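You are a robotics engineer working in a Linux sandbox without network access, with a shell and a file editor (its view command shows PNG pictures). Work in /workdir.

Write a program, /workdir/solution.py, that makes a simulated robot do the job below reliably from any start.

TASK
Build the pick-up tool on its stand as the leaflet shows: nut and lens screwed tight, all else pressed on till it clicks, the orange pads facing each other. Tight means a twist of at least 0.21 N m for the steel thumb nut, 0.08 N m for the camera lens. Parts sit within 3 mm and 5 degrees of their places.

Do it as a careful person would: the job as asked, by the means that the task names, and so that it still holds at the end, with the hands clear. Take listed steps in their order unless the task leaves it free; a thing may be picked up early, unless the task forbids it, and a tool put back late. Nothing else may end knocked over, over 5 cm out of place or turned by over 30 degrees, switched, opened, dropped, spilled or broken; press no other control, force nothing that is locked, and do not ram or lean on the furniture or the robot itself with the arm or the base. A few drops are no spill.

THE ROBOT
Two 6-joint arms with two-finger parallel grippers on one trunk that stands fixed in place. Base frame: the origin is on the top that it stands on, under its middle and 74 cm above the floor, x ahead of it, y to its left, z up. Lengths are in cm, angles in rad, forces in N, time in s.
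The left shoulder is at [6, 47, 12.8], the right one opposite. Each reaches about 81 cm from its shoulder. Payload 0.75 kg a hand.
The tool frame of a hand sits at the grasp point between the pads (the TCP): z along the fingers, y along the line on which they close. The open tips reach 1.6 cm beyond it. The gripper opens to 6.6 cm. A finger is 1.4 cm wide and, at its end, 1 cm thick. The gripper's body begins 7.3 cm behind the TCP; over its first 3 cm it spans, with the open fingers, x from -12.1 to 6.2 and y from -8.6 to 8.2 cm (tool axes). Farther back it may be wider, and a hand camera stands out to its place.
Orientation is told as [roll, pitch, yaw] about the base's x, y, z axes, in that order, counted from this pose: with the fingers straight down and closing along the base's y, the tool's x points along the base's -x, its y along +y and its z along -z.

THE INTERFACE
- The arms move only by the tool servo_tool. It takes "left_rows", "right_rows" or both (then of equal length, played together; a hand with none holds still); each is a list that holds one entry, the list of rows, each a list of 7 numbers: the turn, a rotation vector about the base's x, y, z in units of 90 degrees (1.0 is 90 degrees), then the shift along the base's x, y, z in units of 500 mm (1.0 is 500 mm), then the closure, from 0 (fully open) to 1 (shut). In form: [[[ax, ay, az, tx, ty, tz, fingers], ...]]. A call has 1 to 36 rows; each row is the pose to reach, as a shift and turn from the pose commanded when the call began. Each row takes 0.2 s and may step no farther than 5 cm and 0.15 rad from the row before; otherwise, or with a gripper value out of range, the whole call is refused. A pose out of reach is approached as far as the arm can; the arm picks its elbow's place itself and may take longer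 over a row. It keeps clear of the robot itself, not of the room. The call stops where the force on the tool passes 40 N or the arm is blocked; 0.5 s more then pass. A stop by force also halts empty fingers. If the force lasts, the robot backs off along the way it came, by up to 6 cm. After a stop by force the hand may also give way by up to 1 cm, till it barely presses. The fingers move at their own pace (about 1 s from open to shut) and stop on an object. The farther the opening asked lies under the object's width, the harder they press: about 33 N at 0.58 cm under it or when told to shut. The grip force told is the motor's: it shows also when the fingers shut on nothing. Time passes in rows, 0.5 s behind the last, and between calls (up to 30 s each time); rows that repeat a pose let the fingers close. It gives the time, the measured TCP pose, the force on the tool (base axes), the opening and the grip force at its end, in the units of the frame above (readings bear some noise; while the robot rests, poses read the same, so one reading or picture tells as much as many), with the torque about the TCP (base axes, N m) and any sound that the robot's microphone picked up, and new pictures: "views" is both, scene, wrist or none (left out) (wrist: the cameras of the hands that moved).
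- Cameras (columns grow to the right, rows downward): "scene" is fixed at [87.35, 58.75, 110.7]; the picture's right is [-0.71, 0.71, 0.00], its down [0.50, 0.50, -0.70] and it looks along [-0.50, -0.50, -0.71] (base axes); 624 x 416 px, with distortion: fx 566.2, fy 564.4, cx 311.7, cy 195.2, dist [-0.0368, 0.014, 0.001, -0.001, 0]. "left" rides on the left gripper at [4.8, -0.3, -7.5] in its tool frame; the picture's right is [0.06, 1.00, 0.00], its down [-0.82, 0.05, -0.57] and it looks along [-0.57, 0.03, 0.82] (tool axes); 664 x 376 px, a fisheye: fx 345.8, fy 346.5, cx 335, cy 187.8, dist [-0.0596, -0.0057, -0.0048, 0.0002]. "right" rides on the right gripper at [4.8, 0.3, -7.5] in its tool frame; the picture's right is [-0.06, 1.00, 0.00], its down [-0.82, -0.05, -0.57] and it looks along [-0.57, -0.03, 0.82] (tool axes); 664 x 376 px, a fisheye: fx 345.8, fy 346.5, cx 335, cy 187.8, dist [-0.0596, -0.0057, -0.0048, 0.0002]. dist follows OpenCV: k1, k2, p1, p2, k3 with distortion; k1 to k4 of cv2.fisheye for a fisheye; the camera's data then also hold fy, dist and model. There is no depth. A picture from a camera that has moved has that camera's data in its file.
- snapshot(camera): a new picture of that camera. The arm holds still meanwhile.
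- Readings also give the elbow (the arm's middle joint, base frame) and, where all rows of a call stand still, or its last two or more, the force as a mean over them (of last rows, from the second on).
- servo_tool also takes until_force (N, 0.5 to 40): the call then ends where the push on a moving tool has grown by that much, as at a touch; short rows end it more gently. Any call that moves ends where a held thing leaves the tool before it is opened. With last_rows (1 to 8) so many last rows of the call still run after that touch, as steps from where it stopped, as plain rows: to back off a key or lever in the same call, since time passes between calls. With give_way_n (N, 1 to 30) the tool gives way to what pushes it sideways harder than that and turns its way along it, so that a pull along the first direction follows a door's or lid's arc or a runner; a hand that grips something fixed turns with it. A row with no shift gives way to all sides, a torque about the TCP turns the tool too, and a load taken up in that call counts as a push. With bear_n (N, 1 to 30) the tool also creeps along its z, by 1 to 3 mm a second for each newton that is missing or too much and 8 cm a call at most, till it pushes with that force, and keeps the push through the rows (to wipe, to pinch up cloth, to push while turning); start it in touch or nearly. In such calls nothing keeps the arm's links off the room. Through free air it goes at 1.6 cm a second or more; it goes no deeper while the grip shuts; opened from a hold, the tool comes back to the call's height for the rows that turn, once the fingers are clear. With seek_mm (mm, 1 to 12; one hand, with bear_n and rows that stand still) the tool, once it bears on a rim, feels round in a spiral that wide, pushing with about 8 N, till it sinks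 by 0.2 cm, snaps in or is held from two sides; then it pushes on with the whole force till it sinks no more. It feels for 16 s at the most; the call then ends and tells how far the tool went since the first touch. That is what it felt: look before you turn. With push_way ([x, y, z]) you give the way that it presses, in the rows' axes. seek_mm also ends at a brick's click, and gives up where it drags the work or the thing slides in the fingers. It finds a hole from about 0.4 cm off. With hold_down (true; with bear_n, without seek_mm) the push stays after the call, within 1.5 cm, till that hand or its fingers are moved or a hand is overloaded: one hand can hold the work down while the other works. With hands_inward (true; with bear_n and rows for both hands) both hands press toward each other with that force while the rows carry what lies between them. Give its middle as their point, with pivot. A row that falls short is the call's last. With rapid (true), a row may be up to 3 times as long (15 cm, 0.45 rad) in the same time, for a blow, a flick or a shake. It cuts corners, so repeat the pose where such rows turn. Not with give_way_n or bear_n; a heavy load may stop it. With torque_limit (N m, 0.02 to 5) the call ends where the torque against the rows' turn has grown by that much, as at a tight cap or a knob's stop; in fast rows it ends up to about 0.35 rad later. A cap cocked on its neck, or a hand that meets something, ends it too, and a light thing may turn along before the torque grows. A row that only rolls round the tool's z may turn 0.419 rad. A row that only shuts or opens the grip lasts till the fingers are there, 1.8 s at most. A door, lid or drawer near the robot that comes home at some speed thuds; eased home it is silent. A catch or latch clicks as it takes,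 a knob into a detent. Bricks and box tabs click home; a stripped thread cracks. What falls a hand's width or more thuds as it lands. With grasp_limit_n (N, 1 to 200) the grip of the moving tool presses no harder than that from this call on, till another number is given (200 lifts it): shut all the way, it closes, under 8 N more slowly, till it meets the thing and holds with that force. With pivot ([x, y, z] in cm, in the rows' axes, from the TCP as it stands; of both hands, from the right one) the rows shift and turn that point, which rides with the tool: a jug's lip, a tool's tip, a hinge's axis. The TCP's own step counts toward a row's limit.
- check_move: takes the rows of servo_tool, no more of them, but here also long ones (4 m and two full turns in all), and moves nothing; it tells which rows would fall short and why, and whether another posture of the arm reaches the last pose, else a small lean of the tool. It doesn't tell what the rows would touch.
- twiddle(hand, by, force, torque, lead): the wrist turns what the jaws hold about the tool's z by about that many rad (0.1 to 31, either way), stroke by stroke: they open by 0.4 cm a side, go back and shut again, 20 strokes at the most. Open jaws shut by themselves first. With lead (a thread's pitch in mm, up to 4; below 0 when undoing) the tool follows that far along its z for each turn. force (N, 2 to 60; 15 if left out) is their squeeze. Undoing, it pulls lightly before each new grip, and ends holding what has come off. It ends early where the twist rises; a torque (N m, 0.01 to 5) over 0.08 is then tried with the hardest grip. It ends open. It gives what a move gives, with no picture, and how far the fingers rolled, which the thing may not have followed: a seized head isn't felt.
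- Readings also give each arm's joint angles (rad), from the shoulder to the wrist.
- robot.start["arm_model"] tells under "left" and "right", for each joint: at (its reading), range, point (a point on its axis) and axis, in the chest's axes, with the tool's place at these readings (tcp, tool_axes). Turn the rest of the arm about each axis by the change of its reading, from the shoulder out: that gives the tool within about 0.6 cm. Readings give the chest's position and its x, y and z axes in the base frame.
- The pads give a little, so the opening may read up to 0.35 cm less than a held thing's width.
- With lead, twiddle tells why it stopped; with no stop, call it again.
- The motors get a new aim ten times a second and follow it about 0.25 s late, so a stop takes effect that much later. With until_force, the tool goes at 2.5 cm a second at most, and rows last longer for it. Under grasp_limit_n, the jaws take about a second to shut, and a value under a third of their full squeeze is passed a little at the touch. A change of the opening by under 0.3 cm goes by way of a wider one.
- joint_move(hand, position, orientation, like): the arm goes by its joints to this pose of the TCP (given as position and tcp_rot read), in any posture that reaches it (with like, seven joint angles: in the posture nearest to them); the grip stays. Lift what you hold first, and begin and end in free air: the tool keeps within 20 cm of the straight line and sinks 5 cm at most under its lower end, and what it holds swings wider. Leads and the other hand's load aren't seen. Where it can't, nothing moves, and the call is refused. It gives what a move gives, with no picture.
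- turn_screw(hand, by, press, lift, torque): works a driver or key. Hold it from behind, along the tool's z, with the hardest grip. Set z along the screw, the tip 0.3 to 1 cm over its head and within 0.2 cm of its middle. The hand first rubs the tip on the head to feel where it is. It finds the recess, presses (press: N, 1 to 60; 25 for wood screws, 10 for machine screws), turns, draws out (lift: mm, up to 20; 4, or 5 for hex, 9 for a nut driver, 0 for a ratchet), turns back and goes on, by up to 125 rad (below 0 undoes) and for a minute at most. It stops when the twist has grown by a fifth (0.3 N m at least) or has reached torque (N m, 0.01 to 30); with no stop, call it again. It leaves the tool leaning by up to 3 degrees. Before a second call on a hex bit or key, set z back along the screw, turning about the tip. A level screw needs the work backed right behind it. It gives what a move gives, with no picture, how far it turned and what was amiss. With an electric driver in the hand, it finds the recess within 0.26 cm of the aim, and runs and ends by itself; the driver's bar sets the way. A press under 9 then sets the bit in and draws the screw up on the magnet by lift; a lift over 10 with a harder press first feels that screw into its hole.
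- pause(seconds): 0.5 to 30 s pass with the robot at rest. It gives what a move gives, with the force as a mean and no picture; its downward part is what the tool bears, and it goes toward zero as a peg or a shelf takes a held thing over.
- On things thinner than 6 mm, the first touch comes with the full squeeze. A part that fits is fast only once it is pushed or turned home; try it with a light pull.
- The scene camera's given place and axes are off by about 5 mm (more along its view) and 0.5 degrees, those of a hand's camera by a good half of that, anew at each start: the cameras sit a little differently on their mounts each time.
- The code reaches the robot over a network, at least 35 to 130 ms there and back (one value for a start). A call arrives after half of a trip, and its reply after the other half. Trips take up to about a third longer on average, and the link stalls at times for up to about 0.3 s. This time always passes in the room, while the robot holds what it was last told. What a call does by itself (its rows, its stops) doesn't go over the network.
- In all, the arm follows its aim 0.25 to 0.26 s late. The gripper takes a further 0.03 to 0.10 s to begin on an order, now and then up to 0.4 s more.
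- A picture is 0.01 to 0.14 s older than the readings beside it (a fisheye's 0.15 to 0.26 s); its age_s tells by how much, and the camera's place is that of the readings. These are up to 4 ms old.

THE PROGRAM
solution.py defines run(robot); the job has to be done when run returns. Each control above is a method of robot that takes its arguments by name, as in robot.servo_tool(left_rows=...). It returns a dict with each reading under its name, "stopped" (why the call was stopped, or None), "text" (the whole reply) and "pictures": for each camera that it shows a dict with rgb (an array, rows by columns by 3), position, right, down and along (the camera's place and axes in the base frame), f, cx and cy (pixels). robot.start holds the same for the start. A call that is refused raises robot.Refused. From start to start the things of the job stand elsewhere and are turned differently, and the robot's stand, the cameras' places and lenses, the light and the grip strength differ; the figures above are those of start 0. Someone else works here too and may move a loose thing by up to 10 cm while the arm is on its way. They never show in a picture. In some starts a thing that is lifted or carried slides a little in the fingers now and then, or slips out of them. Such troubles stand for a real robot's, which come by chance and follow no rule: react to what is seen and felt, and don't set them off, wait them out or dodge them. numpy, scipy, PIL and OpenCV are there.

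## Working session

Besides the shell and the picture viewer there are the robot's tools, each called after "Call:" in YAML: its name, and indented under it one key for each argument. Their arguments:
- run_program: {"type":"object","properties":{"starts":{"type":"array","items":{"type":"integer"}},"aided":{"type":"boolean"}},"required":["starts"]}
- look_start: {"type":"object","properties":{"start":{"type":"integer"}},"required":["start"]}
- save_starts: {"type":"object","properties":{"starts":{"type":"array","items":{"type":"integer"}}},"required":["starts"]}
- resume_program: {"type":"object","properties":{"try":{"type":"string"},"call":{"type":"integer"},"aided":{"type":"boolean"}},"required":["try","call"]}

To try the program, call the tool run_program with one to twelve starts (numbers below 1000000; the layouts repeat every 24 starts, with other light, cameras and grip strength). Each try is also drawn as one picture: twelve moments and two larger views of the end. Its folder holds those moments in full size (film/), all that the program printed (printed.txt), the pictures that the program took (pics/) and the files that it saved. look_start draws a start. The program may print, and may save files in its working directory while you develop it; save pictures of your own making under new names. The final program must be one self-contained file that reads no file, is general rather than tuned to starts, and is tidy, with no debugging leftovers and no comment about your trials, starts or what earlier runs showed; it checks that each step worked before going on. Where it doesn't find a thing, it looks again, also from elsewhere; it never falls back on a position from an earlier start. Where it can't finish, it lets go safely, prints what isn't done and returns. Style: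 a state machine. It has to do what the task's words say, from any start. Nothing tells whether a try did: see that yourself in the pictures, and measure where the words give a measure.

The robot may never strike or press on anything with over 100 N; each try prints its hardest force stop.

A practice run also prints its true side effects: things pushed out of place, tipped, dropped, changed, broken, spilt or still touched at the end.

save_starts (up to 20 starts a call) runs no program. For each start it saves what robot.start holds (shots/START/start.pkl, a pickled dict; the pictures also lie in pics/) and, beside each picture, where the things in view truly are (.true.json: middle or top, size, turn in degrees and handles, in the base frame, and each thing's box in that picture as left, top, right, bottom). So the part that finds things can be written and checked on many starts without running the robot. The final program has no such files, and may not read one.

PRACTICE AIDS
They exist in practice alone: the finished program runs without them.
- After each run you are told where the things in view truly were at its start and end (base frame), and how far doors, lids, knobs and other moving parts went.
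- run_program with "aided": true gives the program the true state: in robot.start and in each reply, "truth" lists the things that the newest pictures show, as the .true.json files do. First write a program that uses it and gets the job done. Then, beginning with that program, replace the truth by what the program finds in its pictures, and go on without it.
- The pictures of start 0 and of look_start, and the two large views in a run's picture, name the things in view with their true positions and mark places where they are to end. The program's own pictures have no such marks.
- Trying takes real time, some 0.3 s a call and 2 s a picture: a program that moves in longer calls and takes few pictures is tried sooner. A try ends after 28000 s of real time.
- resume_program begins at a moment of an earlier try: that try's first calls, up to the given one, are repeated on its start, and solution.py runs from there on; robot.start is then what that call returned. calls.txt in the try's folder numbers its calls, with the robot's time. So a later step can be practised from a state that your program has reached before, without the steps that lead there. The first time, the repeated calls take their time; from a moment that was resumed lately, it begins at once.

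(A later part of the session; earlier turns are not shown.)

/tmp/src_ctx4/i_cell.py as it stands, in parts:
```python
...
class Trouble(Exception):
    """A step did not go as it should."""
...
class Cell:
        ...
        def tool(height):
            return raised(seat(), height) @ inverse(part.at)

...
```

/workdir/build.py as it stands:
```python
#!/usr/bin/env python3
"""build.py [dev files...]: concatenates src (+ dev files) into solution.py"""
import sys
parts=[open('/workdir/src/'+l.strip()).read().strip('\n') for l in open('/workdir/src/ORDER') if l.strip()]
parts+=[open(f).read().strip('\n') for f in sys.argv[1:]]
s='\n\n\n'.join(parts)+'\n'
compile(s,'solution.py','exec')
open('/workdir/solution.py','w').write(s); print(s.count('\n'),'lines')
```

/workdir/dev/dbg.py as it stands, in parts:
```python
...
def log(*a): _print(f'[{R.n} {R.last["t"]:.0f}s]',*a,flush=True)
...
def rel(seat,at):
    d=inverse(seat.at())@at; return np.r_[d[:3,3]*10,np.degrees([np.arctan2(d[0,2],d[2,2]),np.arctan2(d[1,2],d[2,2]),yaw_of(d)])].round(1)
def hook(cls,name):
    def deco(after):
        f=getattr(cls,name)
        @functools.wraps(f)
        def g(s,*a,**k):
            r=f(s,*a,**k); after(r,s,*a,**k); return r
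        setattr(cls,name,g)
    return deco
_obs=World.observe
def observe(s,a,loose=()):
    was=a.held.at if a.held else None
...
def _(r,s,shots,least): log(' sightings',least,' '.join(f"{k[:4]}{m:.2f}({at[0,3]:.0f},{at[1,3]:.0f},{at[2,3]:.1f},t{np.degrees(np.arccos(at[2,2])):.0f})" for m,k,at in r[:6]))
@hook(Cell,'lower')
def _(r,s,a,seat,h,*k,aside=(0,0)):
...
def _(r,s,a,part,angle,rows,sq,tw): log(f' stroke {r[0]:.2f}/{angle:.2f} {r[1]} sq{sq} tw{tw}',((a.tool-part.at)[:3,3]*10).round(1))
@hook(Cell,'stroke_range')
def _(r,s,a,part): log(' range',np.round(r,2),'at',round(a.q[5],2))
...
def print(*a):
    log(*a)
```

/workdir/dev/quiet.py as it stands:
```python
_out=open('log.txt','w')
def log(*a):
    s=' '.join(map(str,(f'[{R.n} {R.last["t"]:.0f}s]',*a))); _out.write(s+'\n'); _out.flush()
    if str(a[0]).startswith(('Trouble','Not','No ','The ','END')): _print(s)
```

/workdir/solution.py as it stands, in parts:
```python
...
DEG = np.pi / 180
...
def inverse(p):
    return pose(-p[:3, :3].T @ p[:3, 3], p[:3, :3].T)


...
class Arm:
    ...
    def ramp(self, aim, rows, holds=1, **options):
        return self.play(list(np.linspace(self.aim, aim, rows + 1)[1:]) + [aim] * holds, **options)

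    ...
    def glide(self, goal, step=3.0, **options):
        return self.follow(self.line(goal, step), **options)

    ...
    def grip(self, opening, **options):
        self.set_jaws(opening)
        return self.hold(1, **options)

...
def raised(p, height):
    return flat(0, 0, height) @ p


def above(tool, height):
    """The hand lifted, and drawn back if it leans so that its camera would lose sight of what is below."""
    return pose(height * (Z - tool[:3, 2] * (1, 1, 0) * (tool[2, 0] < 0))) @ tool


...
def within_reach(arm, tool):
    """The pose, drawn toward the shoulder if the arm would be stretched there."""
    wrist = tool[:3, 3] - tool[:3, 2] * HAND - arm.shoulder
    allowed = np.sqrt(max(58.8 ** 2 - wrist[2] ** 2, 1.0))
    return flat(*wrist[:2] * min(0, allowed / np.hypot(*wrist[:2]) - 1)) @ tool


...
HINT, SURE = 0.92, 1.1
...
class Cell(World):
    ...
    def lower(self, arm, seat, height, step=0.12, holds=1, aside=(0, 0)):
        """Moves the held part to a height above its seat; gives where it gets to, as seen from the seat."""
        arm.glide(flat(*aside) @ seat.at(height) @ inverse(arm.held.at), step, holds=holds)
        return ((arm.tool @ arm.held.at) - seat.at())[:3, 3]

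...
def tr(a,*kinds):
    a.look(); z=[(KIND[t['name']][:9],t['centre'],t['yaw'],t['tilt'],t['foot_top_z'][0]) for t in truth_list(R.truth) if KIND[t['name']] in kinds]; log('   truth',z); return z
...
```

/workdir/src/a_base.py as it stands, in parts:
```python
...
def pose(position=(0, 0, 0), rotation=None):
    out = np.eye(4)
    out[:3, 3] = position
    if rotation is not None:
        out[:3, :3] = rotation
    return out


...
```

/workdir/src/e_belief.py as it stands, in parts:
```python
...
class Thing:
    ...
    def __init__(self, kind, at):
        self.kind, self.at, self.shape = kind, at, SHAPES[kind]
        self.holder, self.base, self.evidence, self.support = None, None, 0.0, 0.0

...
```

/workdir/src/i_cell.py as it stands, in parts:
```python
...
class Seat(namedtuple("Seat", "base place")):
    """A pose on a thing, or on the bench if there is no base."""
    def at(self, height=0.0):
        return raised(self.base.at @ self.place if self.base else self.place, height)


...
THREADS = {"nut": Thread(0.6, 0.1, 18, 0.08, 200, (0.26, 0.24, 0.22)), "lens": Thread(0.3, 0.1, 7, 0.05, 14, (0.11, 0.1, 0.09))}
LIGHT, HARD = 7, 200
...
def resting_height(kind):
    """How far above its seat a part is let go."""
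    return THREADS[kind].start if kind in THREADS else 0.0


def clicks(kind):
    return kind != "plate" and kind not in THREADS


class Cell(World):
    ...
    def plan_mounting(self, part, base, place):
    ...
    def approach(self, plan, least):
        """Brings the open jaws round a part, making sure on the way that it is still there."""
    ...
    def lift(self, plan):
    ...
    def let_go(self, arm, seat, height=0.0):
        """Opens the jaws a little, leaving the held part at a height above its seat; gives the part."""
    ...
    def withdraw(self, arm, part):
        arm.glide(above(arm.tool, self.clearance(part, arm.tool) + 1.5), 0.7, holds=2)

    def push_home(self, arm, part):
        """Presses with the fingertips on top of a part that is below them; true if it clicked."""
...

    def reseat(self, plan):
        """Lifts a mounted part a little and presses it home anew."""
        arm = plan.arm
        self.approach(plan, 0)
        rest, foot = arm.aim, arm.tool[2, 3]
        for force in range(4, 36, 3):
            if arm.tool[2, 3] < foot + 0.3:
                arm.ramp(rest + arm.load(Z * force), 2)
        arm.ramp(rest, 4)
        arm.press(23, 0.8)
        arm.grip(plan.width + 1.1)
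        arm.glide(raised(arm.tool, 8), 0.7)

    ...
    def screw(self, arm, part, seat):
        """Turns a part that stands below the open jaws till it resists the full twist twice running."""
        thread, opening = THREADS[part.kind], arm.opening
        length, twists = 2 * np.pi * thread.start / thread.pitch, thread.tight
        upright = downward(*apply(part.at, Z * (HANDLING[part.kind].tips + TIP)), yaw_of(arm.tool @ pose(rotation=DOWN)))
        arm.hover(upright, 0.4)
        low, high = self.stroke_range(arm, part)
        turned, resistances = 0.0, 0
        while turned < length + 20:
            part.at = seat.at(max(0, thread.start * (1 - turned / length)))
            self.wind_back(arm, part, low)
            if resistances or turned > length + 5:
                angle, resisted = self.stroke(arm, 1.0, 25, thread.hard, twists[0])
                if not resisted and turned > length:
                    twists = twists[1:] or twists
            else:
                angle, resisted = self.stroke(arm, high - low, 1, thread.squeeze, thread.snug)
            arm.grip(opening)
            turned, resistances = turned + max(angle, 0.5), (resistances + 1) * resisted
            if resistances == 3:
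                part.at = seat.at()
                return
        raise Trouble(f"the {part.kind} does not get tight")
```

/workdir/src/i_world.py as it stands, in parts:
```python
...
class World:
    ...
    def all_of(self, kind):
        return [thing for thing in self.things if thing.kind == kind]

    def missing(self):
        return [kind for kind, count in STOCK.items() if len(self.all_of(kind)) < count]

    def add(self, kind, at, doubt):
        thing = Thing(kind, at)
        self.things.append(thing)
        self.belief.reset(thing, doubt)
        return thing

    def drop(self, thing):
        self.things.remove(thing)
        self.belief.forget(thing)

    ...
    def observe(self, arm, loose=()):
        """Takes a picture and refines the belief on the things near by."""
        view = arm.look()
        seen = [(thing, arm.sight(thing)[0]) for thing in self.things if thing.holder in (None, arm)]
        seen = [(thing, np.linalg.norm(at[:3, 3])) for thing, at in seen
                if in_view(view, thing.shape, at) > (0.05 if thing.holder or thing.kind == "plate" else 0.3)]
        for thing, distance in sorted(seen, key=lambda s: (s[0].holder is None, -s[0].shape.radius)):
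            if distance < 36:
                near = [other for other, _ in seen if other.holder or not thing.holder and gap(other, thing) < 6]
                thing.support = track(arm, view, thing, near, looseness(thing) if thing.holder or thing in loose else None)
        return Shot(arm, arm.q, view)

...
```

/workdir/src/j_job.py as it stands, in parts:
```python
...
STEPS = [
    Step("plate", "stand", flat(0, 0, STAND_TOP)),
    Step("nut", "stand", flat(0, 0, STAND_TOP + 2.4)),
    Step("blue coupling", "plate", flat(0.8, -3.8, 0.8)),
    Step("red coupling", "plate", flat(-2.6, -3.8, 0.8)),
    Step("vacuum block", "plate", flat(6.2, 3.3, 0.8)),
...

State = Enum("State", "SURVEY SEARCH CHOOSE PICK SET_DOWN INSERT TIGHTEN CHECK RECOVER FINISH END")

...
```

```bash
cd /workdir && python3 - <<'EOF'
p='src/i_cell.py'; s=open(p).read()
s=s.replace('''    def reseat(self, plan):''','''    def sits(self, arm, part, seat, height=0.0):
        """Whether the hand's camera shows a part upright on its seat, or no more than a height above it."""
        for rise in (0, 4):
            if rise:
                arm.glide(within_reach(arm, above(arm.tool, rise)), holds=2)
            merit = self.merit(self.observe(arm, [part]), part)
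            off = inverse(seat.at()) @ part.at
            if merit > 0.7 and np.hypot(*off[:2, 3]) < 0.3 and off[2, 3] < height + 0.3 and off[2, 2] > np.cos(5 * DEG):
                return True
        return False

    def back_off(self, arm):
        """Frees a hand from whatever it has met; a part that it carries stays in it."""
        if arm.closure > 0.95:
            arm.grip(0 if arm.held else arm.opening + 1.1, grasp_limit_n=HARD)
        if arm.tool[2, 3] < 18:
            arm.glide(within_reach(arm, raised(arm.tool, 4)), 0.5, holds=2)

    def reseat(self, plan):''')
s=s.replace('''            if resistances == 3:
                part.at = seat.at()
                return
''','''            if resistances == 3:
                part.at = seat.at()
                return self.withdraw(arm, part)
''')
open(p,'w').write(s)

p='src/j_job.py'; s=open(p).read()
s=s[:s.index("State = Enum(")]+'''State = Enum("State", "SURVEY SEARCH CHOOSE PICK SET_DOWN INSERT PRESS TIGHTEN CHECK RESEAT RECOVER PARK END")


class Job:
    """Each state is a method that does its work and gives the next state; any trouble leads to RECOVER."""

    MOST_TROUBLES = 12

    def __init__(self, robot):
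        self.cell = Cell(robot)
        self.mounted, self.spots, self.suspects = [], [], []
        self.plan = self.home = None
        self.troubles, self.surveyed = 0, False

    def run(self, state=State.SURVEY):
        while state is not State.END:
            try:
                state = getattr(self, state.name.lower())()
            except (Trouble, self.cell.robot.Refused) as trouble:
                print(f"Trouble: {trouble}.")
                self.troubles += 1
                state = State.RECOVER if self.troubles < self.MOST_TROUBLES + 4 else State.END
        left = [step.kind for step in STEPS[len(self.mounted):]]
        if left:
            print("Not mounted:", ", ".join(left))
        if self.unclipped() > 0:
            print("Not all the mounted parts are clicked in.")
        elif not left:
            print("The tool is built.")

    def unclipped(self):
        """How many of the mounted parts have come unclipped, by the sounds that were heard."""
        return sum(clicks(part.kind) for part in self.mounted) - sum(arm.snaps - arm.pops for arm in self.cell.arms)

    def lose(self, part):
        """Gives up the belief on where a part is, so that it will be searched for."""
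        if part in self.cell.things:
            self.cell.drop(part)
            self.spots.append(part.at[:3, 3] * (1, 1, 0))

    def survey(self):
        self.cell.survey()
        self.surveyed = True
        return State.SEARCH

    def search(self):
        self.cell.search(self.spots)
        self.spots = []
        needed = {kind for step in STEPS[len(self.mounted):] for kind in (step.kind, step.base)}
        lost = needed.intersection(self.cell.missing())
        if lost:
            print("Not found:", ", ".join(sorted(lost)))
        return State.PARK if lost else State.CHOOSE

    def choose(self):
        self.plan = None
        if self.unclipped() > 0:
            return State.RESEAT
        if len(self.mounted) == len(STEPS):
            return State.PARK
        cell, step = self.cell, STEPS[len(self.mounted)]
        parts = [part for part in cell.all_of(step.kind) if part not in self.mounted]
        base = cell.all_of(step.base)[0]
        plans = (list(filter(None, (cell.plan_mounting(part, base, step.place) for part in parts)))
                 or list(filter(None, map(cell.plan_moving, parts))))
        if not plans:
            self.troubles += 4
            for part in parts:
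                self.lose(part)
            raise Trouble(f"no hand can get at the {step.kind}")
        self.plan = min(plans, key=lambda plan: plan.cost)
        return State.PICK

    def pick(self):
        self.plan.part.base = None
        self.cell.approach(self.plan, SURE - 0.05 - 0.04 * min(self.troubles, 4))
        self.home = Seat(None, self.plan.part.at)
        self.cell.lift(self.plan)
        return State.INSERT if self.plan.seat.base else State.SET_DOWN

    def set_down(self):
        self.cell.set_down(self.plan.arm, self.plan.seat)
        self.lose(self.plan.part)
        self.troubles += 1
        return State.SEARCH if self.troubles < self.MOST_TROUBLES else State.PARK

    def insert(self):
        cell, arm, part, seat = self.cell, self.plan.arm, self.plan.part, self.plan.seat
        self.suspects = [part]
        for _ in range(3):
            self.suspects.insert(0, self.suspects[0].base or seat.base)
        clicked = cell.insert(arm, seat)
        cell.withdraw(arm, cell.let_go(arm, seat, resting_height(part.kind)))
        return State.TIGHTEN if part.kind in THREADS else State.PRESS if clicks(part.kind) and not clicked else State.CHECK

    def press(self):
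        self.make_sure(0.4)
        if not self.cell.push_home(self.plan.arm, self.plan.part):
            self.lose(self.plan.part)
            raise Trouble(f"the {self.plan.part.kind} does not click")
        return State.CHECK

    def tighten(self):
        self.make_sure(resting_height(self.plan.part.kind))
        self.cell.screw(self.plan.arm, self.plan.part, self.plan.seat)
        return State.CHECK

    def make_sure(self, height):
        if not self.cell.sits(self.plan.arm, self.plan.part, self.plan.seat, height):
            self.lose(self.plan.part)
            raise Trouble(f"the {self.plan.part.kind} does not sit in its place")

    def check(self):
        self.make_sure(0.0)
        self.mounted.append(self.plan.part)
        self.troubles, self.cell.failed = 0, []
        return State.CHOOSE

    def reseat(self):
        self.suspects = [part for part in self.suspects if part in self.mounted and clicks(part.kind)]
        if not self.suspects:
            return State.PARK
        part = self.suspects.pop(0)
        plan = self.cell.plan_mounting(part, part.base, STEPS[self.mounted.index(part)].place)
        if plan:
            self.cell.reseat(plan)
        return State.CHOOSE

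    def recover(self):
        cell, plan = self.cell, self.plan
        for arm in cell.arms:
            cell.back_off(arm)
        if plan and plan.arm.held:
            if self.troubles % 4 == 0 or self.troubles >= self.MOST_TROUBLES:
                self.plan = plan._replace(seat=self.home)
                cell.failed.append((plan.arm, self.home.at() @ plan.grip))
            return State.INSERT if self.plan.seat.base else State.SET_DOWN
        if self.troubles >= self.MOST_TROUBLES:
            return State.PARK
        if plan and plan.part in cell.things:
            if plan.part.base:
                return State.TIGHTEN if plan.part.kind in THREADS else State.CHECK
            cell.failed.append((plan.arm, plan.part.at @ plan.grip))
            self.lose(plan.part)
        return State.SEARCH if self.surveyed else State.SURVEY

    def park(self):
        for arm in self.cell.arms:
            self.cell.park(arm)
        return State.END


def run(robot):
    Job(robot).run()
'''
open(p,'w').write(s)

p='dev/dbg.py'; s=open(p).read()
a=s.index("@hook(Cell,'lower')"); b=s.index("@hook(Cell,'stroke_range')")
s=s[:a]+'''TR=[]
_miss=Arm.miss
def trace(name):
    f=getattr(Arm,name)
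    def g(s,*a,**k):
        goal=a[0] if name!='press' else s.tool; tr=[]; ramp=s.ramp
        def ramp2(*aa,**kk):
            r=ramp(*aa,**kk); tr.append(-_miss(s,goal)*10); return r
        tr.append(-_miss(s,goal)*10); s.ramp=ramp2; sn=s.snaps
        try: r=f(s,*a,**k)
        finally: del s.ramp
        if name=='press': log(f' press {a[0]} d{a[1]*10:.1f}','SNAP' if s.snaps>sn else '',' '.join(f'{t[2]:.1f}' for t in tr[1:]),'xy',tr[-1][:2].round(1))
        elif s.held or not r or name=='feel': log(f' {name}',r,' '.join('(%.1f,%.1f,%.1f)'%tuple(t) for t in (tr if name=='feel' else tr[:1]+tr[1:][-(3 if r else 5):])),len(tr)-1)
        else: s.last_sink=tr[-1]
        return r
    setattr(Arm,name,g)
for _n in ('sink','feel','press'): trace(_n)
@hook(Cell,'insert')
def _(r,s,a,seat): log(' inserted',r,rel(seat,a.tool@a.held.at),'grip',a.reply[a.side+'_grasp_force'])
@hook(Cell,'stroke')
def _(r,s,a,angle,rows,sq,tw): log(f' stroke {r[0]:.2f}/{angle:.2f} {r[1]} sq{sq} tw{tw} at',a.last_sink.round(1))
'''+s[b:]
s=s.replace('''_obs=World.observe
def observe(s,a,loose=()):''','''_obs=World.observe; _track=track
def track(a,v,t,*k):
    t.support=_track(a,v,t,*k); return t.support
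def observe(s,a,loose=()):''')
open(p,'w').write(s)
p='src/i_world.py'; s=open(p).read()
s=s.replace("thing.support = track(","track("); open(p,'w').write(s)
p='src/e_belief.py'; s=open(p).read()
s=s.replace("self.holder, self.base, self.evidence, self.support = None, None, 0.0, 0.0","self.holder, self.base, self.evidence = None, None, 0.0"); open(p,'w').write(s)
EOF
python3 build.py dev/wrap.py dev/dbg.py dev/quiet.py && python3 -m pyflakes solution.py 2>/dev/null | head
```

```text
2165 lines
```

```bash
cd /workdir && cat > dev/bias.py <<'EOF'
START=int(os.getcwd().split('start')[-1]) if 'start' in os.getcwd() else 0
_rng=np.random.default_rng(START); _sink=Arm.sink; _biased=set()
def sink(s,goal):
    if s.held and 100<=START<1000 and id(s.held) not in _biased:
        _biased.add(id(s.held)); t=_rng.uniform(0,7); d=np.array([np.cos(t),np.sin(t),0])*_rng.uniform(.15,.22)
        log(' BIAS',d*10); goal=pose(d)@goal; s.held.at=inverse(s.tool)@pose(-d)@s.tool@s.held.at
    return _sink(s,goal)
Arm.sink=sink
EOF
python3 build.py dev/wrap.py dev/dbg.py dev/quiet.py dev/bias.py
free -m
```

```text
2175 lines
               total        used        free      shared  buff/cache   available
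Mem:            3987         259        3826          13          49        3727
Swap:              0           0           0
```

Call:
run_program:
  starts: [0,1,2,5,7,12,120,121]
  aided: true

```text
start 0: the program ran to its end; ended at 2105 s after 1509 calls; force stops 0; side effects: none; picture: runs/040_start0/film.png
truly, at the start (base frame, cm): adapter plate middle [30.9, -27.9, 1.2], turned 90.0 degrees; steel thumb nut middle [14.1, -26.6, 1.0], turned 6.0 degrees; red air coupling middle [-3.2, 17.2, 1.3], turned -99.0 degrees; blue air coupling middle [36.2, 1.8, 1.3], turned 97.0 degrees; black camera middle [9.1, -5.8, 2.5], turned -27.0 degrees; camera lens middle [21.7, -17.2, 1.8], turned 10.0 degrees; ring light middle [5.6, -30.5, 0.8], turned -20.0 degrees; white diffuser middle [12.5, 7.7, 0.6], turned -93.0 degrees; gripper body middle [5.9, 21.1, 2.0], turned 51.0 degrees; vacuum block middle [21.9, 16.2, 3.1], turned -149.0 degrees; gripper finger middle [36.6, -2.0, 2.2], turned -12.0 degrees; suction cup middle [9.9, 29.3, 1.0], turned 104.0 degrees; gripper finger middle [13.4, -0.3, 2.2], turned 26.0 degrees; suction cup middle [33.1, 13.3, 1.0], turned -17.0 degrees; finger rest middle [20.8, 26.0, 0.7], turned 90.0 degrees
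truly, at the end (base frame, cm): adapter plate middle [22.3, 1.0, 5.5], turned 90.0 degrees; steel thumb nut middle [22.3, 1.0, 7.6], turned -175.0 degrees; red air coupling middle [26.2, -1.5, 6.4], turned 80.0 degrees; blue air coupling middle [26.1, 1.9, 6.4], turned 117.0 degrees; black camera middle [22.4, -5.6, 7.6], turned -180.0 degrees; camera lens middle [22.4, -5.6, 11.3], turned 114.0 degrees; ring light middle [5.6, -30.5, 0.8], turned -20.0 degrees; white diffuser middle [12.5, 7.7, 0.6], turned -93.0 degrees; gripper body middle [24.1, 7.3, 7.1], turned 91.0 degrees; vacuum block middle [19.0, 7.2, 8.2], turned -90.0 degrees; gripper finger middle [21.2, -14.8, 2.2], turned 150.0 degrees; suction cup middle [19.0, 5.6, 11.5], turned 135.0 degrees; gripper finger middle [13.4, -0.3, 2.2], turned 26.0 degrees; suction cup middle [19.0, 8.8, 11.5], turned -55.0 degrees; finger rest middle [20.8, 26.0, 0.7], turned 90.0 degrees
[69 144s] Trouble: the plate does not go in.
[97 180s] Trouble: the plate does not go in.
[263 442s] Trouble: the hand did not get down to the blue coupling.
[317 509s] Trouble: the blue coupling does not go in.
[384 595s] Trouble: the red coupling does not go in.
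[426 648s] Trouble: the red coupling does not go in.
[457 684s] Trouble: the red coupling does not go in.
[487 718s] Trouble: the red coupling does not go in.
[537 785s] Trouble: the red coupling does not go in.
[573 830s] Trouble: the red coupling does not go in.
[612 878s] Trouble: the red coupling does not go in.
[673 961s] Trouble: the red coupling does not go in.
[708 1003s] Trouble: the red coupling does not sit in its place.
[855 1196s] Trouble: the vacuum block does not go in.
[912 1264s] Trouble: the gripper body does not go in.
[1002 1391s] Trouble: the lens does not go in.
[1214 1684s] Trouble: the finger is not where it was.
[1266 1761s] Trouble: the finger does not go in.
[1290 1789s] Trouble: the finger does not go in.
[1308 1809s] Trouble: the finger does not go in.
[1333 1855s] Trouble: the finger is not where it was.
[1351 1878s] Trouble: the finger is not where it was.
[1365 1895s] Trouble: the finger is not where it was.
[1440 2007s] Trouble: the finger does not go in.
[1469 2044s] Trouble: the finger does not go in.
[1496 2078s] Trouble: the finger does not go in.
[1509 2104s] Not mounted: finger, finger, ring light, diffuser
[1509 2104s] END real 2811

start 1: the program ran to its end; ended at 524 s after 376 calls; force stops 0; side effects: none; picture: runs/040_start1/film.png
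truly, at the start (base frame, cm): adapter plate middle [8.8, 24.7, 1.2], turned 53.0 degrees; steel thumb nut middle [38.9, 17.3, 1.0], turned 53.0 degrees; red air coupling middle [32.8, -28.6, 1.3], turned 6.0 degrees; blue air coupling middle [35.9, -23.0, 1.3], turned -66.0 degrees; black camera middle [23.3, 21.0, 2.5], turned -14.0 degrees; camera lens middle [23.6, -7.0, 1.8], turned -105.0 degrees; ring light middle [31.8, 16.3, 0.8], turned -81.0 degrees; white diffuser middle [19.4, -21.4, 0.6], turned -179.0 degrees; gripper body middle [2.2, -18.4, 2.0], turned 135.0 degrees; vacuum block middle [26.4, -52.9, 3.1], turned 68.0 degrees; gripper finger middle [23.6, -34.1, 2.2], turned 68.0 degrees; suction cup middle [27.1, -24.3, 1.0], turned -48.0 degrees; gripper finger middle [9.6, -20.8, 2.2], turned 43.0 degrees; suction cup middle [31.0, -16.7, 1.0], turned 68.0 degrees; finger rest middle [14.2, -31.0, 0.7], turned -90.0 degrees; leaflet middle [51.6, -9.2, 13.3], turned -94.0 degrees
truly, at the end (base frame, cm): adapter plate middle [9.0, 24.6, 1.2], turned 54.0 degrees; steel thumb nut middle [38.9, 17.3, 1.0], turned 53.0 degrees; red air coupling middle [32.8, -28.6, 1.3], turned 6.0 degrees; blue air coupling middle [35.9, -23.0, 1.3], turned -66.0 degrees; black camera middle [23.3, 21.0, 2.5], turned -14.0 degrees; camera lens middle [23.6, -7.0, 1.8], turned -105.0 degrees; ring light middle [31.8, 16.3, 0.8], turned -81.0 degrees; white diffuser middle [19.4, -21.4, 0.6], turned -179.0 degrees; gripper body middle [2.2, -18.4, 2.0], turned 135.0 degrees; vacuum block middle [26.4, -52.9, 3.1], turned 68.0 degrees; gripper finger middle [23.6, -34.1, 2.2], turned 68.0 degrees; suction cup middle [27.1, -24.3, 1.0], turned -48.0 degrees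; gripper finger middle [9.6, -20.8, 2.2], turned 43.0 degrees; suction cup middle [31.0, -16.7, 1.0], turned 68.0 degrees; finger rest middle [14.2, -31.0, 0.7], turned -90.0 degrees; leaflet middle [51.6, -9.2, 13.3], turned -94.0 degrees
[71 130s] Trouble: the plate does not go in.
[93 153s] Trouble: the plate does not go in.
[115 178s] Trouble: the plate does not go in.
[142 212s] Trouble: the plate does not go in.
[196 282s] Trouble: the plate does not go in.
[224 317s] Trouble: the plate does not go in.
[252 352s] Trouble: the plate does not go in.
[307 430s] Trouble: the plate does not go in.
[334 464s] Trouble: the plate does not go in.
[363 499s] Trouble: the plate does not go in.
[376 524s] Not mounted: plate, nut, blue coupling, red coupling, vacuum block, gripper body, camera, lens, cup, cup, finger, finger, ring light, diffuser
[376 524s] END real 708

start 2: the program ran to its end; ended at 606 s after 397 calls; force stops 0; side effects: none; picture: runs/040_start2/film.png
truly, at the start (base frame, cm): adapter plate middle [4.2, 18.1, 1.2], turned -98.0 degrees; steel thumb nut middle [34.8, -1.5, 1.0], turned 118.0 degrees; red air coupling middle [36.9, -11.4, 1.3], turned 116.0 degrees; blue air coupling middle [27.9, 16.1, 1.3], turned 130.0 degrees; black camera middle [41.3, 19.1, 2.5], turned -55.0 degrees; camera lens middle [27.8, 5.3, 1.8], turned -47.0 degrees; ring light middle [16.6, 23.7, 0.8], turned -102.0 degrees; white diffuser middle [19.2, 13.9, 0.6], turned -22.0 degrees; gripper body middle [1.0, -15.8, 2.0], turned 166.0 degrees; vacuum block middle [24.9, -1.9, 3.1], turned 93.0 degrees; gripper finger middle [25.2, -39.0, 2.2], turned 92.0 degrees; suction cup middle [9.3, -34.0, 1.0], turned -90.0 degrees; gripper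 finger middle [12.2, -22.7, 2.2], turned -109.0 degrees; suction cup middle [36.0, -40.1, 1.0], turned 149.0 degrees; leaflet middle [50.8, -7.9, 13.3], turned -88.0 degrees; finger rest middle [14.2, -31.0, 0.7], turned -90.0 degrees
truly, at the end (base frame, cm): adapter plate middle [4.1, 18.3, 1.2], turned -97.0 degrees; steel thumb nut middle [34.8, -1.5, 1.0], turned 118.0 degrees; red air coupling middle [36.9, -11.4, 1.3], turned 116.0 degrees; blue air coupling middle [27.9, 16.1, 1.3], turned 130.0 degrees; black camera middle [41.3, 19.1, 2.5], turned -55.0 degrees; camera lens middle [27.8, 5.3, 1.8], turned -47.0 degrees; ring light middle [16.6, 23.7, 0.8], turned -102.0 degrees; white diffuser middle [19.2, 13.9, 0.6], turned -22.0 degrees; gripper body middle [1.0, -15.8, 2.0], turned 166.0 degrees; vacuum block middle [24.9, -1.9, 3.1], turned 93.0 degrees; gripper finger middle [25.2, -39.0, 2.2], turned 92.0 degrees; suction cup middle [9.3, -34.0, 1.0], turned -90.0 degrees; gripper finger middle [12.2, -22.7, 2.2], turned -109.0 degrees; suction cup middle [36.0, -40.1, 1.0], turned 149.0 degrees; finger rest middle [14.2, -31.0, 0.7], turned -90.0 degrees; leaflet middle [50.8, -7.9, 13.3], turned -88.0 degrees
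[77 154s] Trouble: the plate does not go in.
[108 199s] Trouble: the plate does not go in.
[131 226s] Trouble: the plate does not go in.
[161 264s] Trouble: the plate does not go in.
[237 384s] Trouble: the plate does not go in.
[266 421s] Trouble: the plate does not go in.
[288 447s] Trouble: the plate does not go in.
[341 534s] Trouble: the plate does not go in.
[360 554s] Trouble: the plate does not go in.
[384 583s] Trouble: the plate does not go in.
[397 606s] Not mounted: plate, nut, blue coupling, red coupling, vacuum block, gripper body, camera, lens, cup, cup, finger, finger, ring light, diffuser
[397 606s] END real 819

start 5: the program ran to its end; ended at 295 s after 190 calls; force stops 0; side effects: none; picture: runs/040_start5/film.png
truly, at the start (base frame, cm): adapter plate middle [6.9, 15.6, 1.2], turned 2.0 degrees; steel thumb nut middle [9.5, -19.3, 1.0], turned -167.0 degrees; red air coupling middle [19.9, 26.8, 1.3], turned -140.0 degrees; blue air coupling middle [21.8, -42.9, 1.3], turned 158.0 degrees; black camera middle [15.3, 33.9, 2.5], turned -39.0 degrees; camera lens middle [38.4, 16.8, 1.8], turned 96.0 degrees; ring light middle [22.2, 13.1, 0.8], turned -166.0 degrees; white diffuser middle [29.2, 3.2, 0.6], turned 68.0 degrees; gripper body middle [20.7, -23.7, 2.0], turned 116.0 degrees; vacuum block middle [32.1, -27.9, 3.1], turned -115.0 degrees; gripper finger middle [3.9, -12.8, 2.2], turned 15.0 degrees; suction cup middle [24.9, -9.3, 1.0], turned 155.0 degrees; gripper finger middle [19.2, 5.8, 2.2], turned 31.0 degrees; suction cup middle [24.9, -15.1, 1.0], turned -114.0 degrees; leaflet middle [49.4, -14.3, 13.3], turned -93.0 degrees; finger rest middle [14.2, -31.0, 0.7], turned -90.0 degrees
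truly, at the end (base frame, cm): adapter plate middle [6.9, 15.6, 1.2], turned 1.0 degrees; steel thumb nut middle [9.5, -19.3, 1.0], turned -167.0 degrees; red air coupling middle [19.9, 26.8, 1.3], turned -140.0 degrees; blue air coupling middle [21.8, -42.9, 1.3], turned 158.0 degrees; black camera middle [15.3, 33.9, 2.5], turned -39.0 degrees; camera lens middle [38.4, 16.8, 1.8], turned 96.0 degrees; ring light middle [22.2, 13.1, 0.8], turned -166.0 degrees; white diffuser middle [29.2, 3.2, 0.6], turned 68.0 degrees; gripper body middle [20.7, -23.7, 2.0], turned 116.0 degrees; vacuum block middle [32.1, -27.9, 3.1], turned -115.0 degrees; gripper finger middle [3.9, -12.8, 2.2], turned 15.0 degrees; suction cup middle [24.9, -9.3, 1.0], turned 155.0 degrees; gripper finger middle [19.2, 5.8, 2.2], turned 31.0 degrees; suction cup middle [24.9, -15.1, 1.0], turned -114.0 degrees; finger rest middle [14.2, -31.0, 0.7], turned -90.0 degrees; leaflet middle [49.4, -14.3, 13.3], turned -93.0 degrees
[71 135s] Trouble: the plate does not go in.
[100 173s] Trouble: the plate does not go in.
[130 214s] Trouble: the plate does not go in.
[161 256s] Trouble: the plate does not go in.
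[180 282s] Trouble: no hand can get at the plate.
[188 289s] Trouble: no hand can get at the plate.
[190 295s] Not mounted: plate, nut, blue coupling, red coupling, vacuum block, gripper body, camera, lens, cup, cup, finger, finger, ring light, diffuser
[190 295s] END real 426

start 7: the program ran to its end; ended at 552 s after 376 calls; force stops 0; side effects: none; picture: runs/040_start7/film.png
truly, at the start (base frame, cm): adapter plate middle [5.8, 18.6, 1.2], turned -74.0 degrees; steel thumb nut middle [29.0, -3.4, 1.0], turned 24.0 degrees; red air coupling middle [34.5, -11.6, 1.3], turned 107.0 degrees; black camera middle [17.9, 22.7, 2.5], turned 120.0 degrees; camera lens middle [29.5, 29.4, 1.8], turned -58.0 degrees; ring light middle [32.1, 20.8, 0.8], turned 113.0 degrees; white diffuser middle [22.5, 8.9, 0.6], turned -116.0 degrees; gripper body middle [36.6, -35.1, 2.0], turned -120.0 degrees; vacuum block middle [27.5, -13.2, 3.1], turned 117.0 degrees; gripper finger middle [24.5, -5.2, 2.2], turned -140.0 degrees; suction cup middle [0.1, -11.7, 1.0], turned -93.0 degrees; gripper finger middle [38.3, -27.6, 2.2], turned -127.0 degrees; suction cup middle [28.6, -24.1, 1.0], turned -44.0 degrees; leaflet middle [51.9, -11.3, 13.3], turned -90.0 degrees; finger rest middle [14.2, -31.0, 0.7], turned -90.0 degrees
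truly, at the end (base frame, cm): adapter plate middle [5.6, 18.6, 1.2], turned -74.0 degrees; steel thumb nut middle [29.0, -3.4, 1.0], turned 24.0 degrees; red air coupling middle [34.5, -11.6, 1.3], turned 107.0 degrees; blue air coupling middle [7.8, -35.0, 1.3], turned 56.0 degrees; black camera middle [17.9, 22.7, 2.5], turned 120.0 degrees; camera lens middle [29.5, 29.4, 1.8], turned -58.0 degrees; ring light middle [32.1, 20.8, 0.8], turned 113.0 degrees; white diffuser middle [22.5, 8.9, 0.6], turned -116.0 degrees; gripper body middle [36.6, -35.1, 2.0], turned -120.0 degrees; vacuum block middle [27.5, -13.2, 3.1], turned 117.0 degrees; gripper finger middle [24.5, -5.2, 2.2], turned -140.0 degrees; suction cup middle [0.1, -11.7, 1.0], turned -93.0 degrees; gripper finger middle [38.3, -27.6, 2.2], turned -127.0 degrees; suction cup middle [28.6, -24.1, 1.0], turned -44.0 degrees; finger rest middle [14.2, -31.0, 0.7], turned -90.0 degrees; leaflet middle [51.9, -11.3, 13.3], turned -90.0 degrees
[63 119s] Trouble: the plate does not go in.
[81 139s] Trouble: the plate does not go in.
[107 172s] Trouble: the plate does not go in.
[134 207s] Trouble: the plate does not go in.
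[187 291s] Trouble: the plate does not go in.
[207 313s] Trouble: the plate does not go in.
[237 352s] Trouble: the plate does not go in.
[306 455s] Trouble: the plate does not go in.
[336 493s] Trouble: the plate does not go in.
[363 528s] Trouble: the plate does not go in.
[376 552s] Not mounted: plate, nut, blue coupling, red coupling, vacuum block, gripper body, camera, lens, cup, cup, finger, finger, ring light, diffuser
[376 552s] END real 704

start 12: the program ran to its end; ended at 807 s after 567 calls; force stops 0; side effects: none; picture: runs/040_start12/film.png
truly, at the start (base frame, cm): adapter plate middle [13.7, 24.5, 1.2], turned -83.0 degrees; steel thumb nut middle [20.5, -25.5, 1.0], turned -59.0 degrees; red air coupling middle [33.6, -25.5, 1.3], turned -28.0 degrees; blue air coupling middle [22.4, -36.8, 1.3], turned 152.0 degrees; black camera middle [25.2, 37.8, 2.5], turned -19.0 degrees; camera lens middle [20.0, -8.9, 1.8], turned -90.0 degrees; ring light middle [27.0, 23.9, 0.8], turned -147.0 degrees; white diffuser middle [31.0, -17.8, 0.6], turned -20.0 degrees; gripper body middle [4.7, -23.2, 2.0], turned -175.0 degrees; vacuum block middle [27.3, -43.3, 3.1], turned -27.0 degrees; gripper finger middle [28.8, -7.5, 2.2], turned -61.0 degrees; suction cup middle [25.0, -25.0, 1.0], turned 86.0 degrees; gripper finger middle [7.4, -28.1, 2.2], turned -138.0 degrees; suction cup middle [4.5, -15.1, 1.0], turned 125.0 degrees; finger rest middle [14.2, -31.0, 0.7], turned -90.0 degrees; leaflet middle [51.9, -15.3, 13.3], turned -88.0 degrees
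truly, at the end (base frame, cm): adapter plate middle [12.7, -5.9, 5.5], turned -90.0 degrees; steel thumb nut middle [12.7, -6.0, 8.3], turned -52.0 degrees; red air coupling middle [33.6, -25.5, 1.3], turned -28.0 degrees; blue air coupling middle [22.4, -36.8, 1.3], turned 152.0 degrees; black camera middle [25.2, 37.8, 2.5], turned -19.0 degrees; camera lens middle [20.0, -8.9, 1.8], turned -90.0 degrees; ring light middle [27.0, 23.9, 0.8], turned -147.0 degrees; white diffuser middle [31.0, -17.8, 0.6], turned -20.0 degrees; gripper body middle [4.7, -23.2, 2.0], turned -175.0 degrees; vacuum block middle [27.3, -43.3, 3.1], turned -27.0 degrees; gripper finger middle [28.8, -7.5, 2.2], turned -61.0 degrees; suction cup middle [25.0, -25.0, 1.0], turned 86.0 degrees; gripper finger middle [7.4, -28.1, 2.2], turned -138.0 degrees; suction cup middle [4.5, -15.1, 1.0], turned 125.0 degrees; finger rest middle [14.2, -31.0, 0.7], turned -90.0 degrees; leaflet middle [51.9, -15.3, 13.3], turned -88.0 degrees
[74 146s] Trouble: the plate does not go in.
[99 179s] Trouble: the plate does not go in.
[129 224s] Trouble: the plate does not go in.
[157 261s] Trouble: the plate does not go in.
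[216 337s] Trouble: the plate does not go in.
[247 378s] Trouble: the plate does not go in.
[267 402s] Trouble: the plate does not go in.
[335 494s] Trouble: the plate does not go in.
[366 534s] Trouble: the plate does not go in.
[426 616s] Trouble: the nut does not go in.
[452 645s] Trouble: the nut does not sit in its place.
[565 801s] Not found: nut
[567 807s] Not mounted: nut, blue coupling, red coupling, vacuum block, gripper body, camera, lens, cup, cup, finger, finger, ring light, diffuser
[567 807s] END real 1053

start 120: the program ran to its end; ended at 638 s after 414 calls; force stops 0; side effects: none; picture: runs/040_start120/film.png
truly, at the start (base frame, cm): adapter plate middle [30.9, -27.9, 1.2], turned 90.0 degrees; steel thumb nut middle [14.2, -26.6, 1.0], turned 6.0 degrees; red air coupling middle [-3.2, 17.2, 1.3], turned -99.0 degrees; blue air coupling middle [36.2, 1.9, 1.3], turned 97.0 degrees; black camera middle [9.1, -5.8, 2.5], turned -27.0 degrees; camera lens middle [21.7, -17.2, 1.8], turned 10.0 degrees; ring light middle [5.6, -30.5, 0.8], turned -20.0 degrees; white diffuser middle [12.5, 7.7, 0.6], turned -93.0 degrees; gripper body middle [5.9, 21.1, 2.0], turned 51.0 degrees; vacuum block middle [21.9, 16.2, 3.1], turned -149.0 degrees; gripper finger middle [36.6, -2.0, 2.2], turned -12.0 degrees; suction cup middle [9.9, 29.3, 1.0], turned 104.0 degrees; gripper finger middle [13.4, -0.3, 2.2], turned 26.0 degrees; suction cup middle [33.1, 13.3, 1.0], turned -17.0 degrees; finger rest middle [20.8, 26.0, 0.7], turned 90.0 degrees
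truly, at the end (base frame, cm): adapter plate middle [22.3, 0.9, 5.5], turned 90.0 degrees; steel thumb nut middle [22.3, 1.0, 7.6], turned -96.0 degrees; red air coupling middle [-3.2, 17.2, 1.3], turned -99.0 degrees; blue air coupling middle [36.2, 1.9, 1.3], turned 97.0 degrees; black camera middle [9.1, -5.8, 2.5], turned -27.0 degrees; camera lens middle [21.7, -17.2, 1.8], turned 10.0 degrees; ring light middle [5.6, -30.5, 0.8], turned -20.0 degrees; white diffuser middle [12.5, 7.7, 0.6], turned -93.0 degrees; gripper body middle [5.9, 21.1, 2.0], turned 51.0 degrees; vacuum block middle [21.9, 16.2, 3.1], turned -149.0 degrees; gripper finger middle [36.6, -2.0, 2.2], turned -12.0 degrees; suction cup middle [9.9, 29.3, 1.0], turned 104.0 degrees; gripper finger middle [13.4, -0.3, 2.2], turned 26.0 degrees; suction cup middle [33.1, 13.3, 1.0], turned -17.0 degrees; finger rest middle [20.8, 26.0, 0.7], turned 90.0 degrees
[63 136s] Trouble: the plate does not go in.
[90 171s] Trouble: the plate does not go in.
[153 249s] Trouble: the nut does not go in.
[181 286s] Trouble: the nut does not go in.
[296 470s] Trouble: the nut does not sit in its place.
[412 633s] Not found: nut
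[414 638s] Not mounted: nut, blue coupling, red coupling, vacuum block, gripper body, camera, lens, cup, cup, finger, finger, ring light, diffuser
[414 638s] END real 800

start 121: the program ran to its end; ended at 393 s after 306 calls; force stops 2, the hardest at 40 N; side effects: none; picture: runs/040_start121/film.png
truly, at the start (base frame, cm): adapter plate middle [8.8, 24.7, 1.2], turned 53.0 degrees; steel thumb nut middle [38.9, 17.3, 1.0], turned 53.0 degrees; red air coupling middle [32.8, -28.6, 1.3], turned 6.0 degrees; blue air coupling middle [35.9, -23.0, 1.3], turned -66.0 degrees; black camera middle [23.3, 21.0, 2.5], turned -14.0 degrees; camera lens middle [23.6, -7.0, 1.8], turned -105.0 degrees; ring light middle [31.8, 16.3, 0.8], turned -81.0 degrees; white diffuser middle [19.4, -21.4, 0.6], turned -179.0 degrees; gripper body middle [2.2, -18.4, 2.0], turned 135.0 degrees; vacuum block middle [26.4, -52.9, 3.1], turned 68.0 degrees; gripper finger middle [23.6, -34.1, 2.2], turned 68.0 degrees; suction cup middle [27.1, -24.3, 1.0], turned -48.0 degrees; gripper finger middle [9.6, -20.8, 2.2], turned 43.0 degrees; suction cup middle [31.0, -16.7, 1.0], turned 68.0 degrees; finger rest middle [14.2, -31.0, 0.7], turned -90.0 degrees; leaflet middle [51.6, -9.2, 13.3], turned -94.0 degrees
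truly, at the end (base frame, cm): adapter plate middle [5.0, 32.1, 1.2], turned 40.0 degrees; steel thumb nut middle [38.9, 17.3, 1.0], turned 53.0 degrees; red air coupling middle [32.8, -28.6, 1.3], turned 6.0 degrees; blue air coupling middle [35.9, -23.0, 1.3], turned -66.0 degrees; black camera middle [23.3, 21.0, 2.5], turned -14.0 degrees; camera lens middle [23.6, -7.0, 1.8], turned -105.0 degrees; ring light middle [31.8, 16.3, 0.8], turned -81.0 degrees; white diffuser middle [19.4, -21.4, 0.6], turned -179.0 degrees; gripper body middle [2.2, -18.4, 2.0], turned 135.0 degrees; vacuum block middle [26.4, -52.9, 3.1], turned 68.0 degrees; gripper finger middle [23.6, -34.1, 2.2], turned 68.0 degrees; suction cup middle [27.1, -24.3, 1.0], turned -48.0 degrees; gripper finger middle [9.6, -20.8, 2.2], turned 43.0 degrees; suction cup middle [31.0, -16.7, 1.0], turned 68.0 degrees; finger rest middle [14.2, -31.0, 0.7], turned -90.0 degrees; leaflet middle [53.4, -10.1, 13.3], turned -90.0 degrees
[39 85s] Trouble: the plate is not where it was.
[68 118s] Trouble: the plate slipped out of the left hand.
[90 140s] Trouble: the plate slipped out of the left hand.
[122 175s] Trouble: the plate slipped out of the left hand.
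[146 198s] Trouble: the left arm stopped on its way.
[148 201s] Trouble: the plate slipped out of the left hand.
[278 366s] Trouble: the plate slipped out of the left hand.
[304 388s] Trouble: no hand can get at the plate.
[306 393s] Not mounted: plate, nut, blue coupling, red coupling, vacuum block, gripper body, camera, lens, cup, cup, finger, finger, ring light, diffuser
[306 393s] END real 540
```

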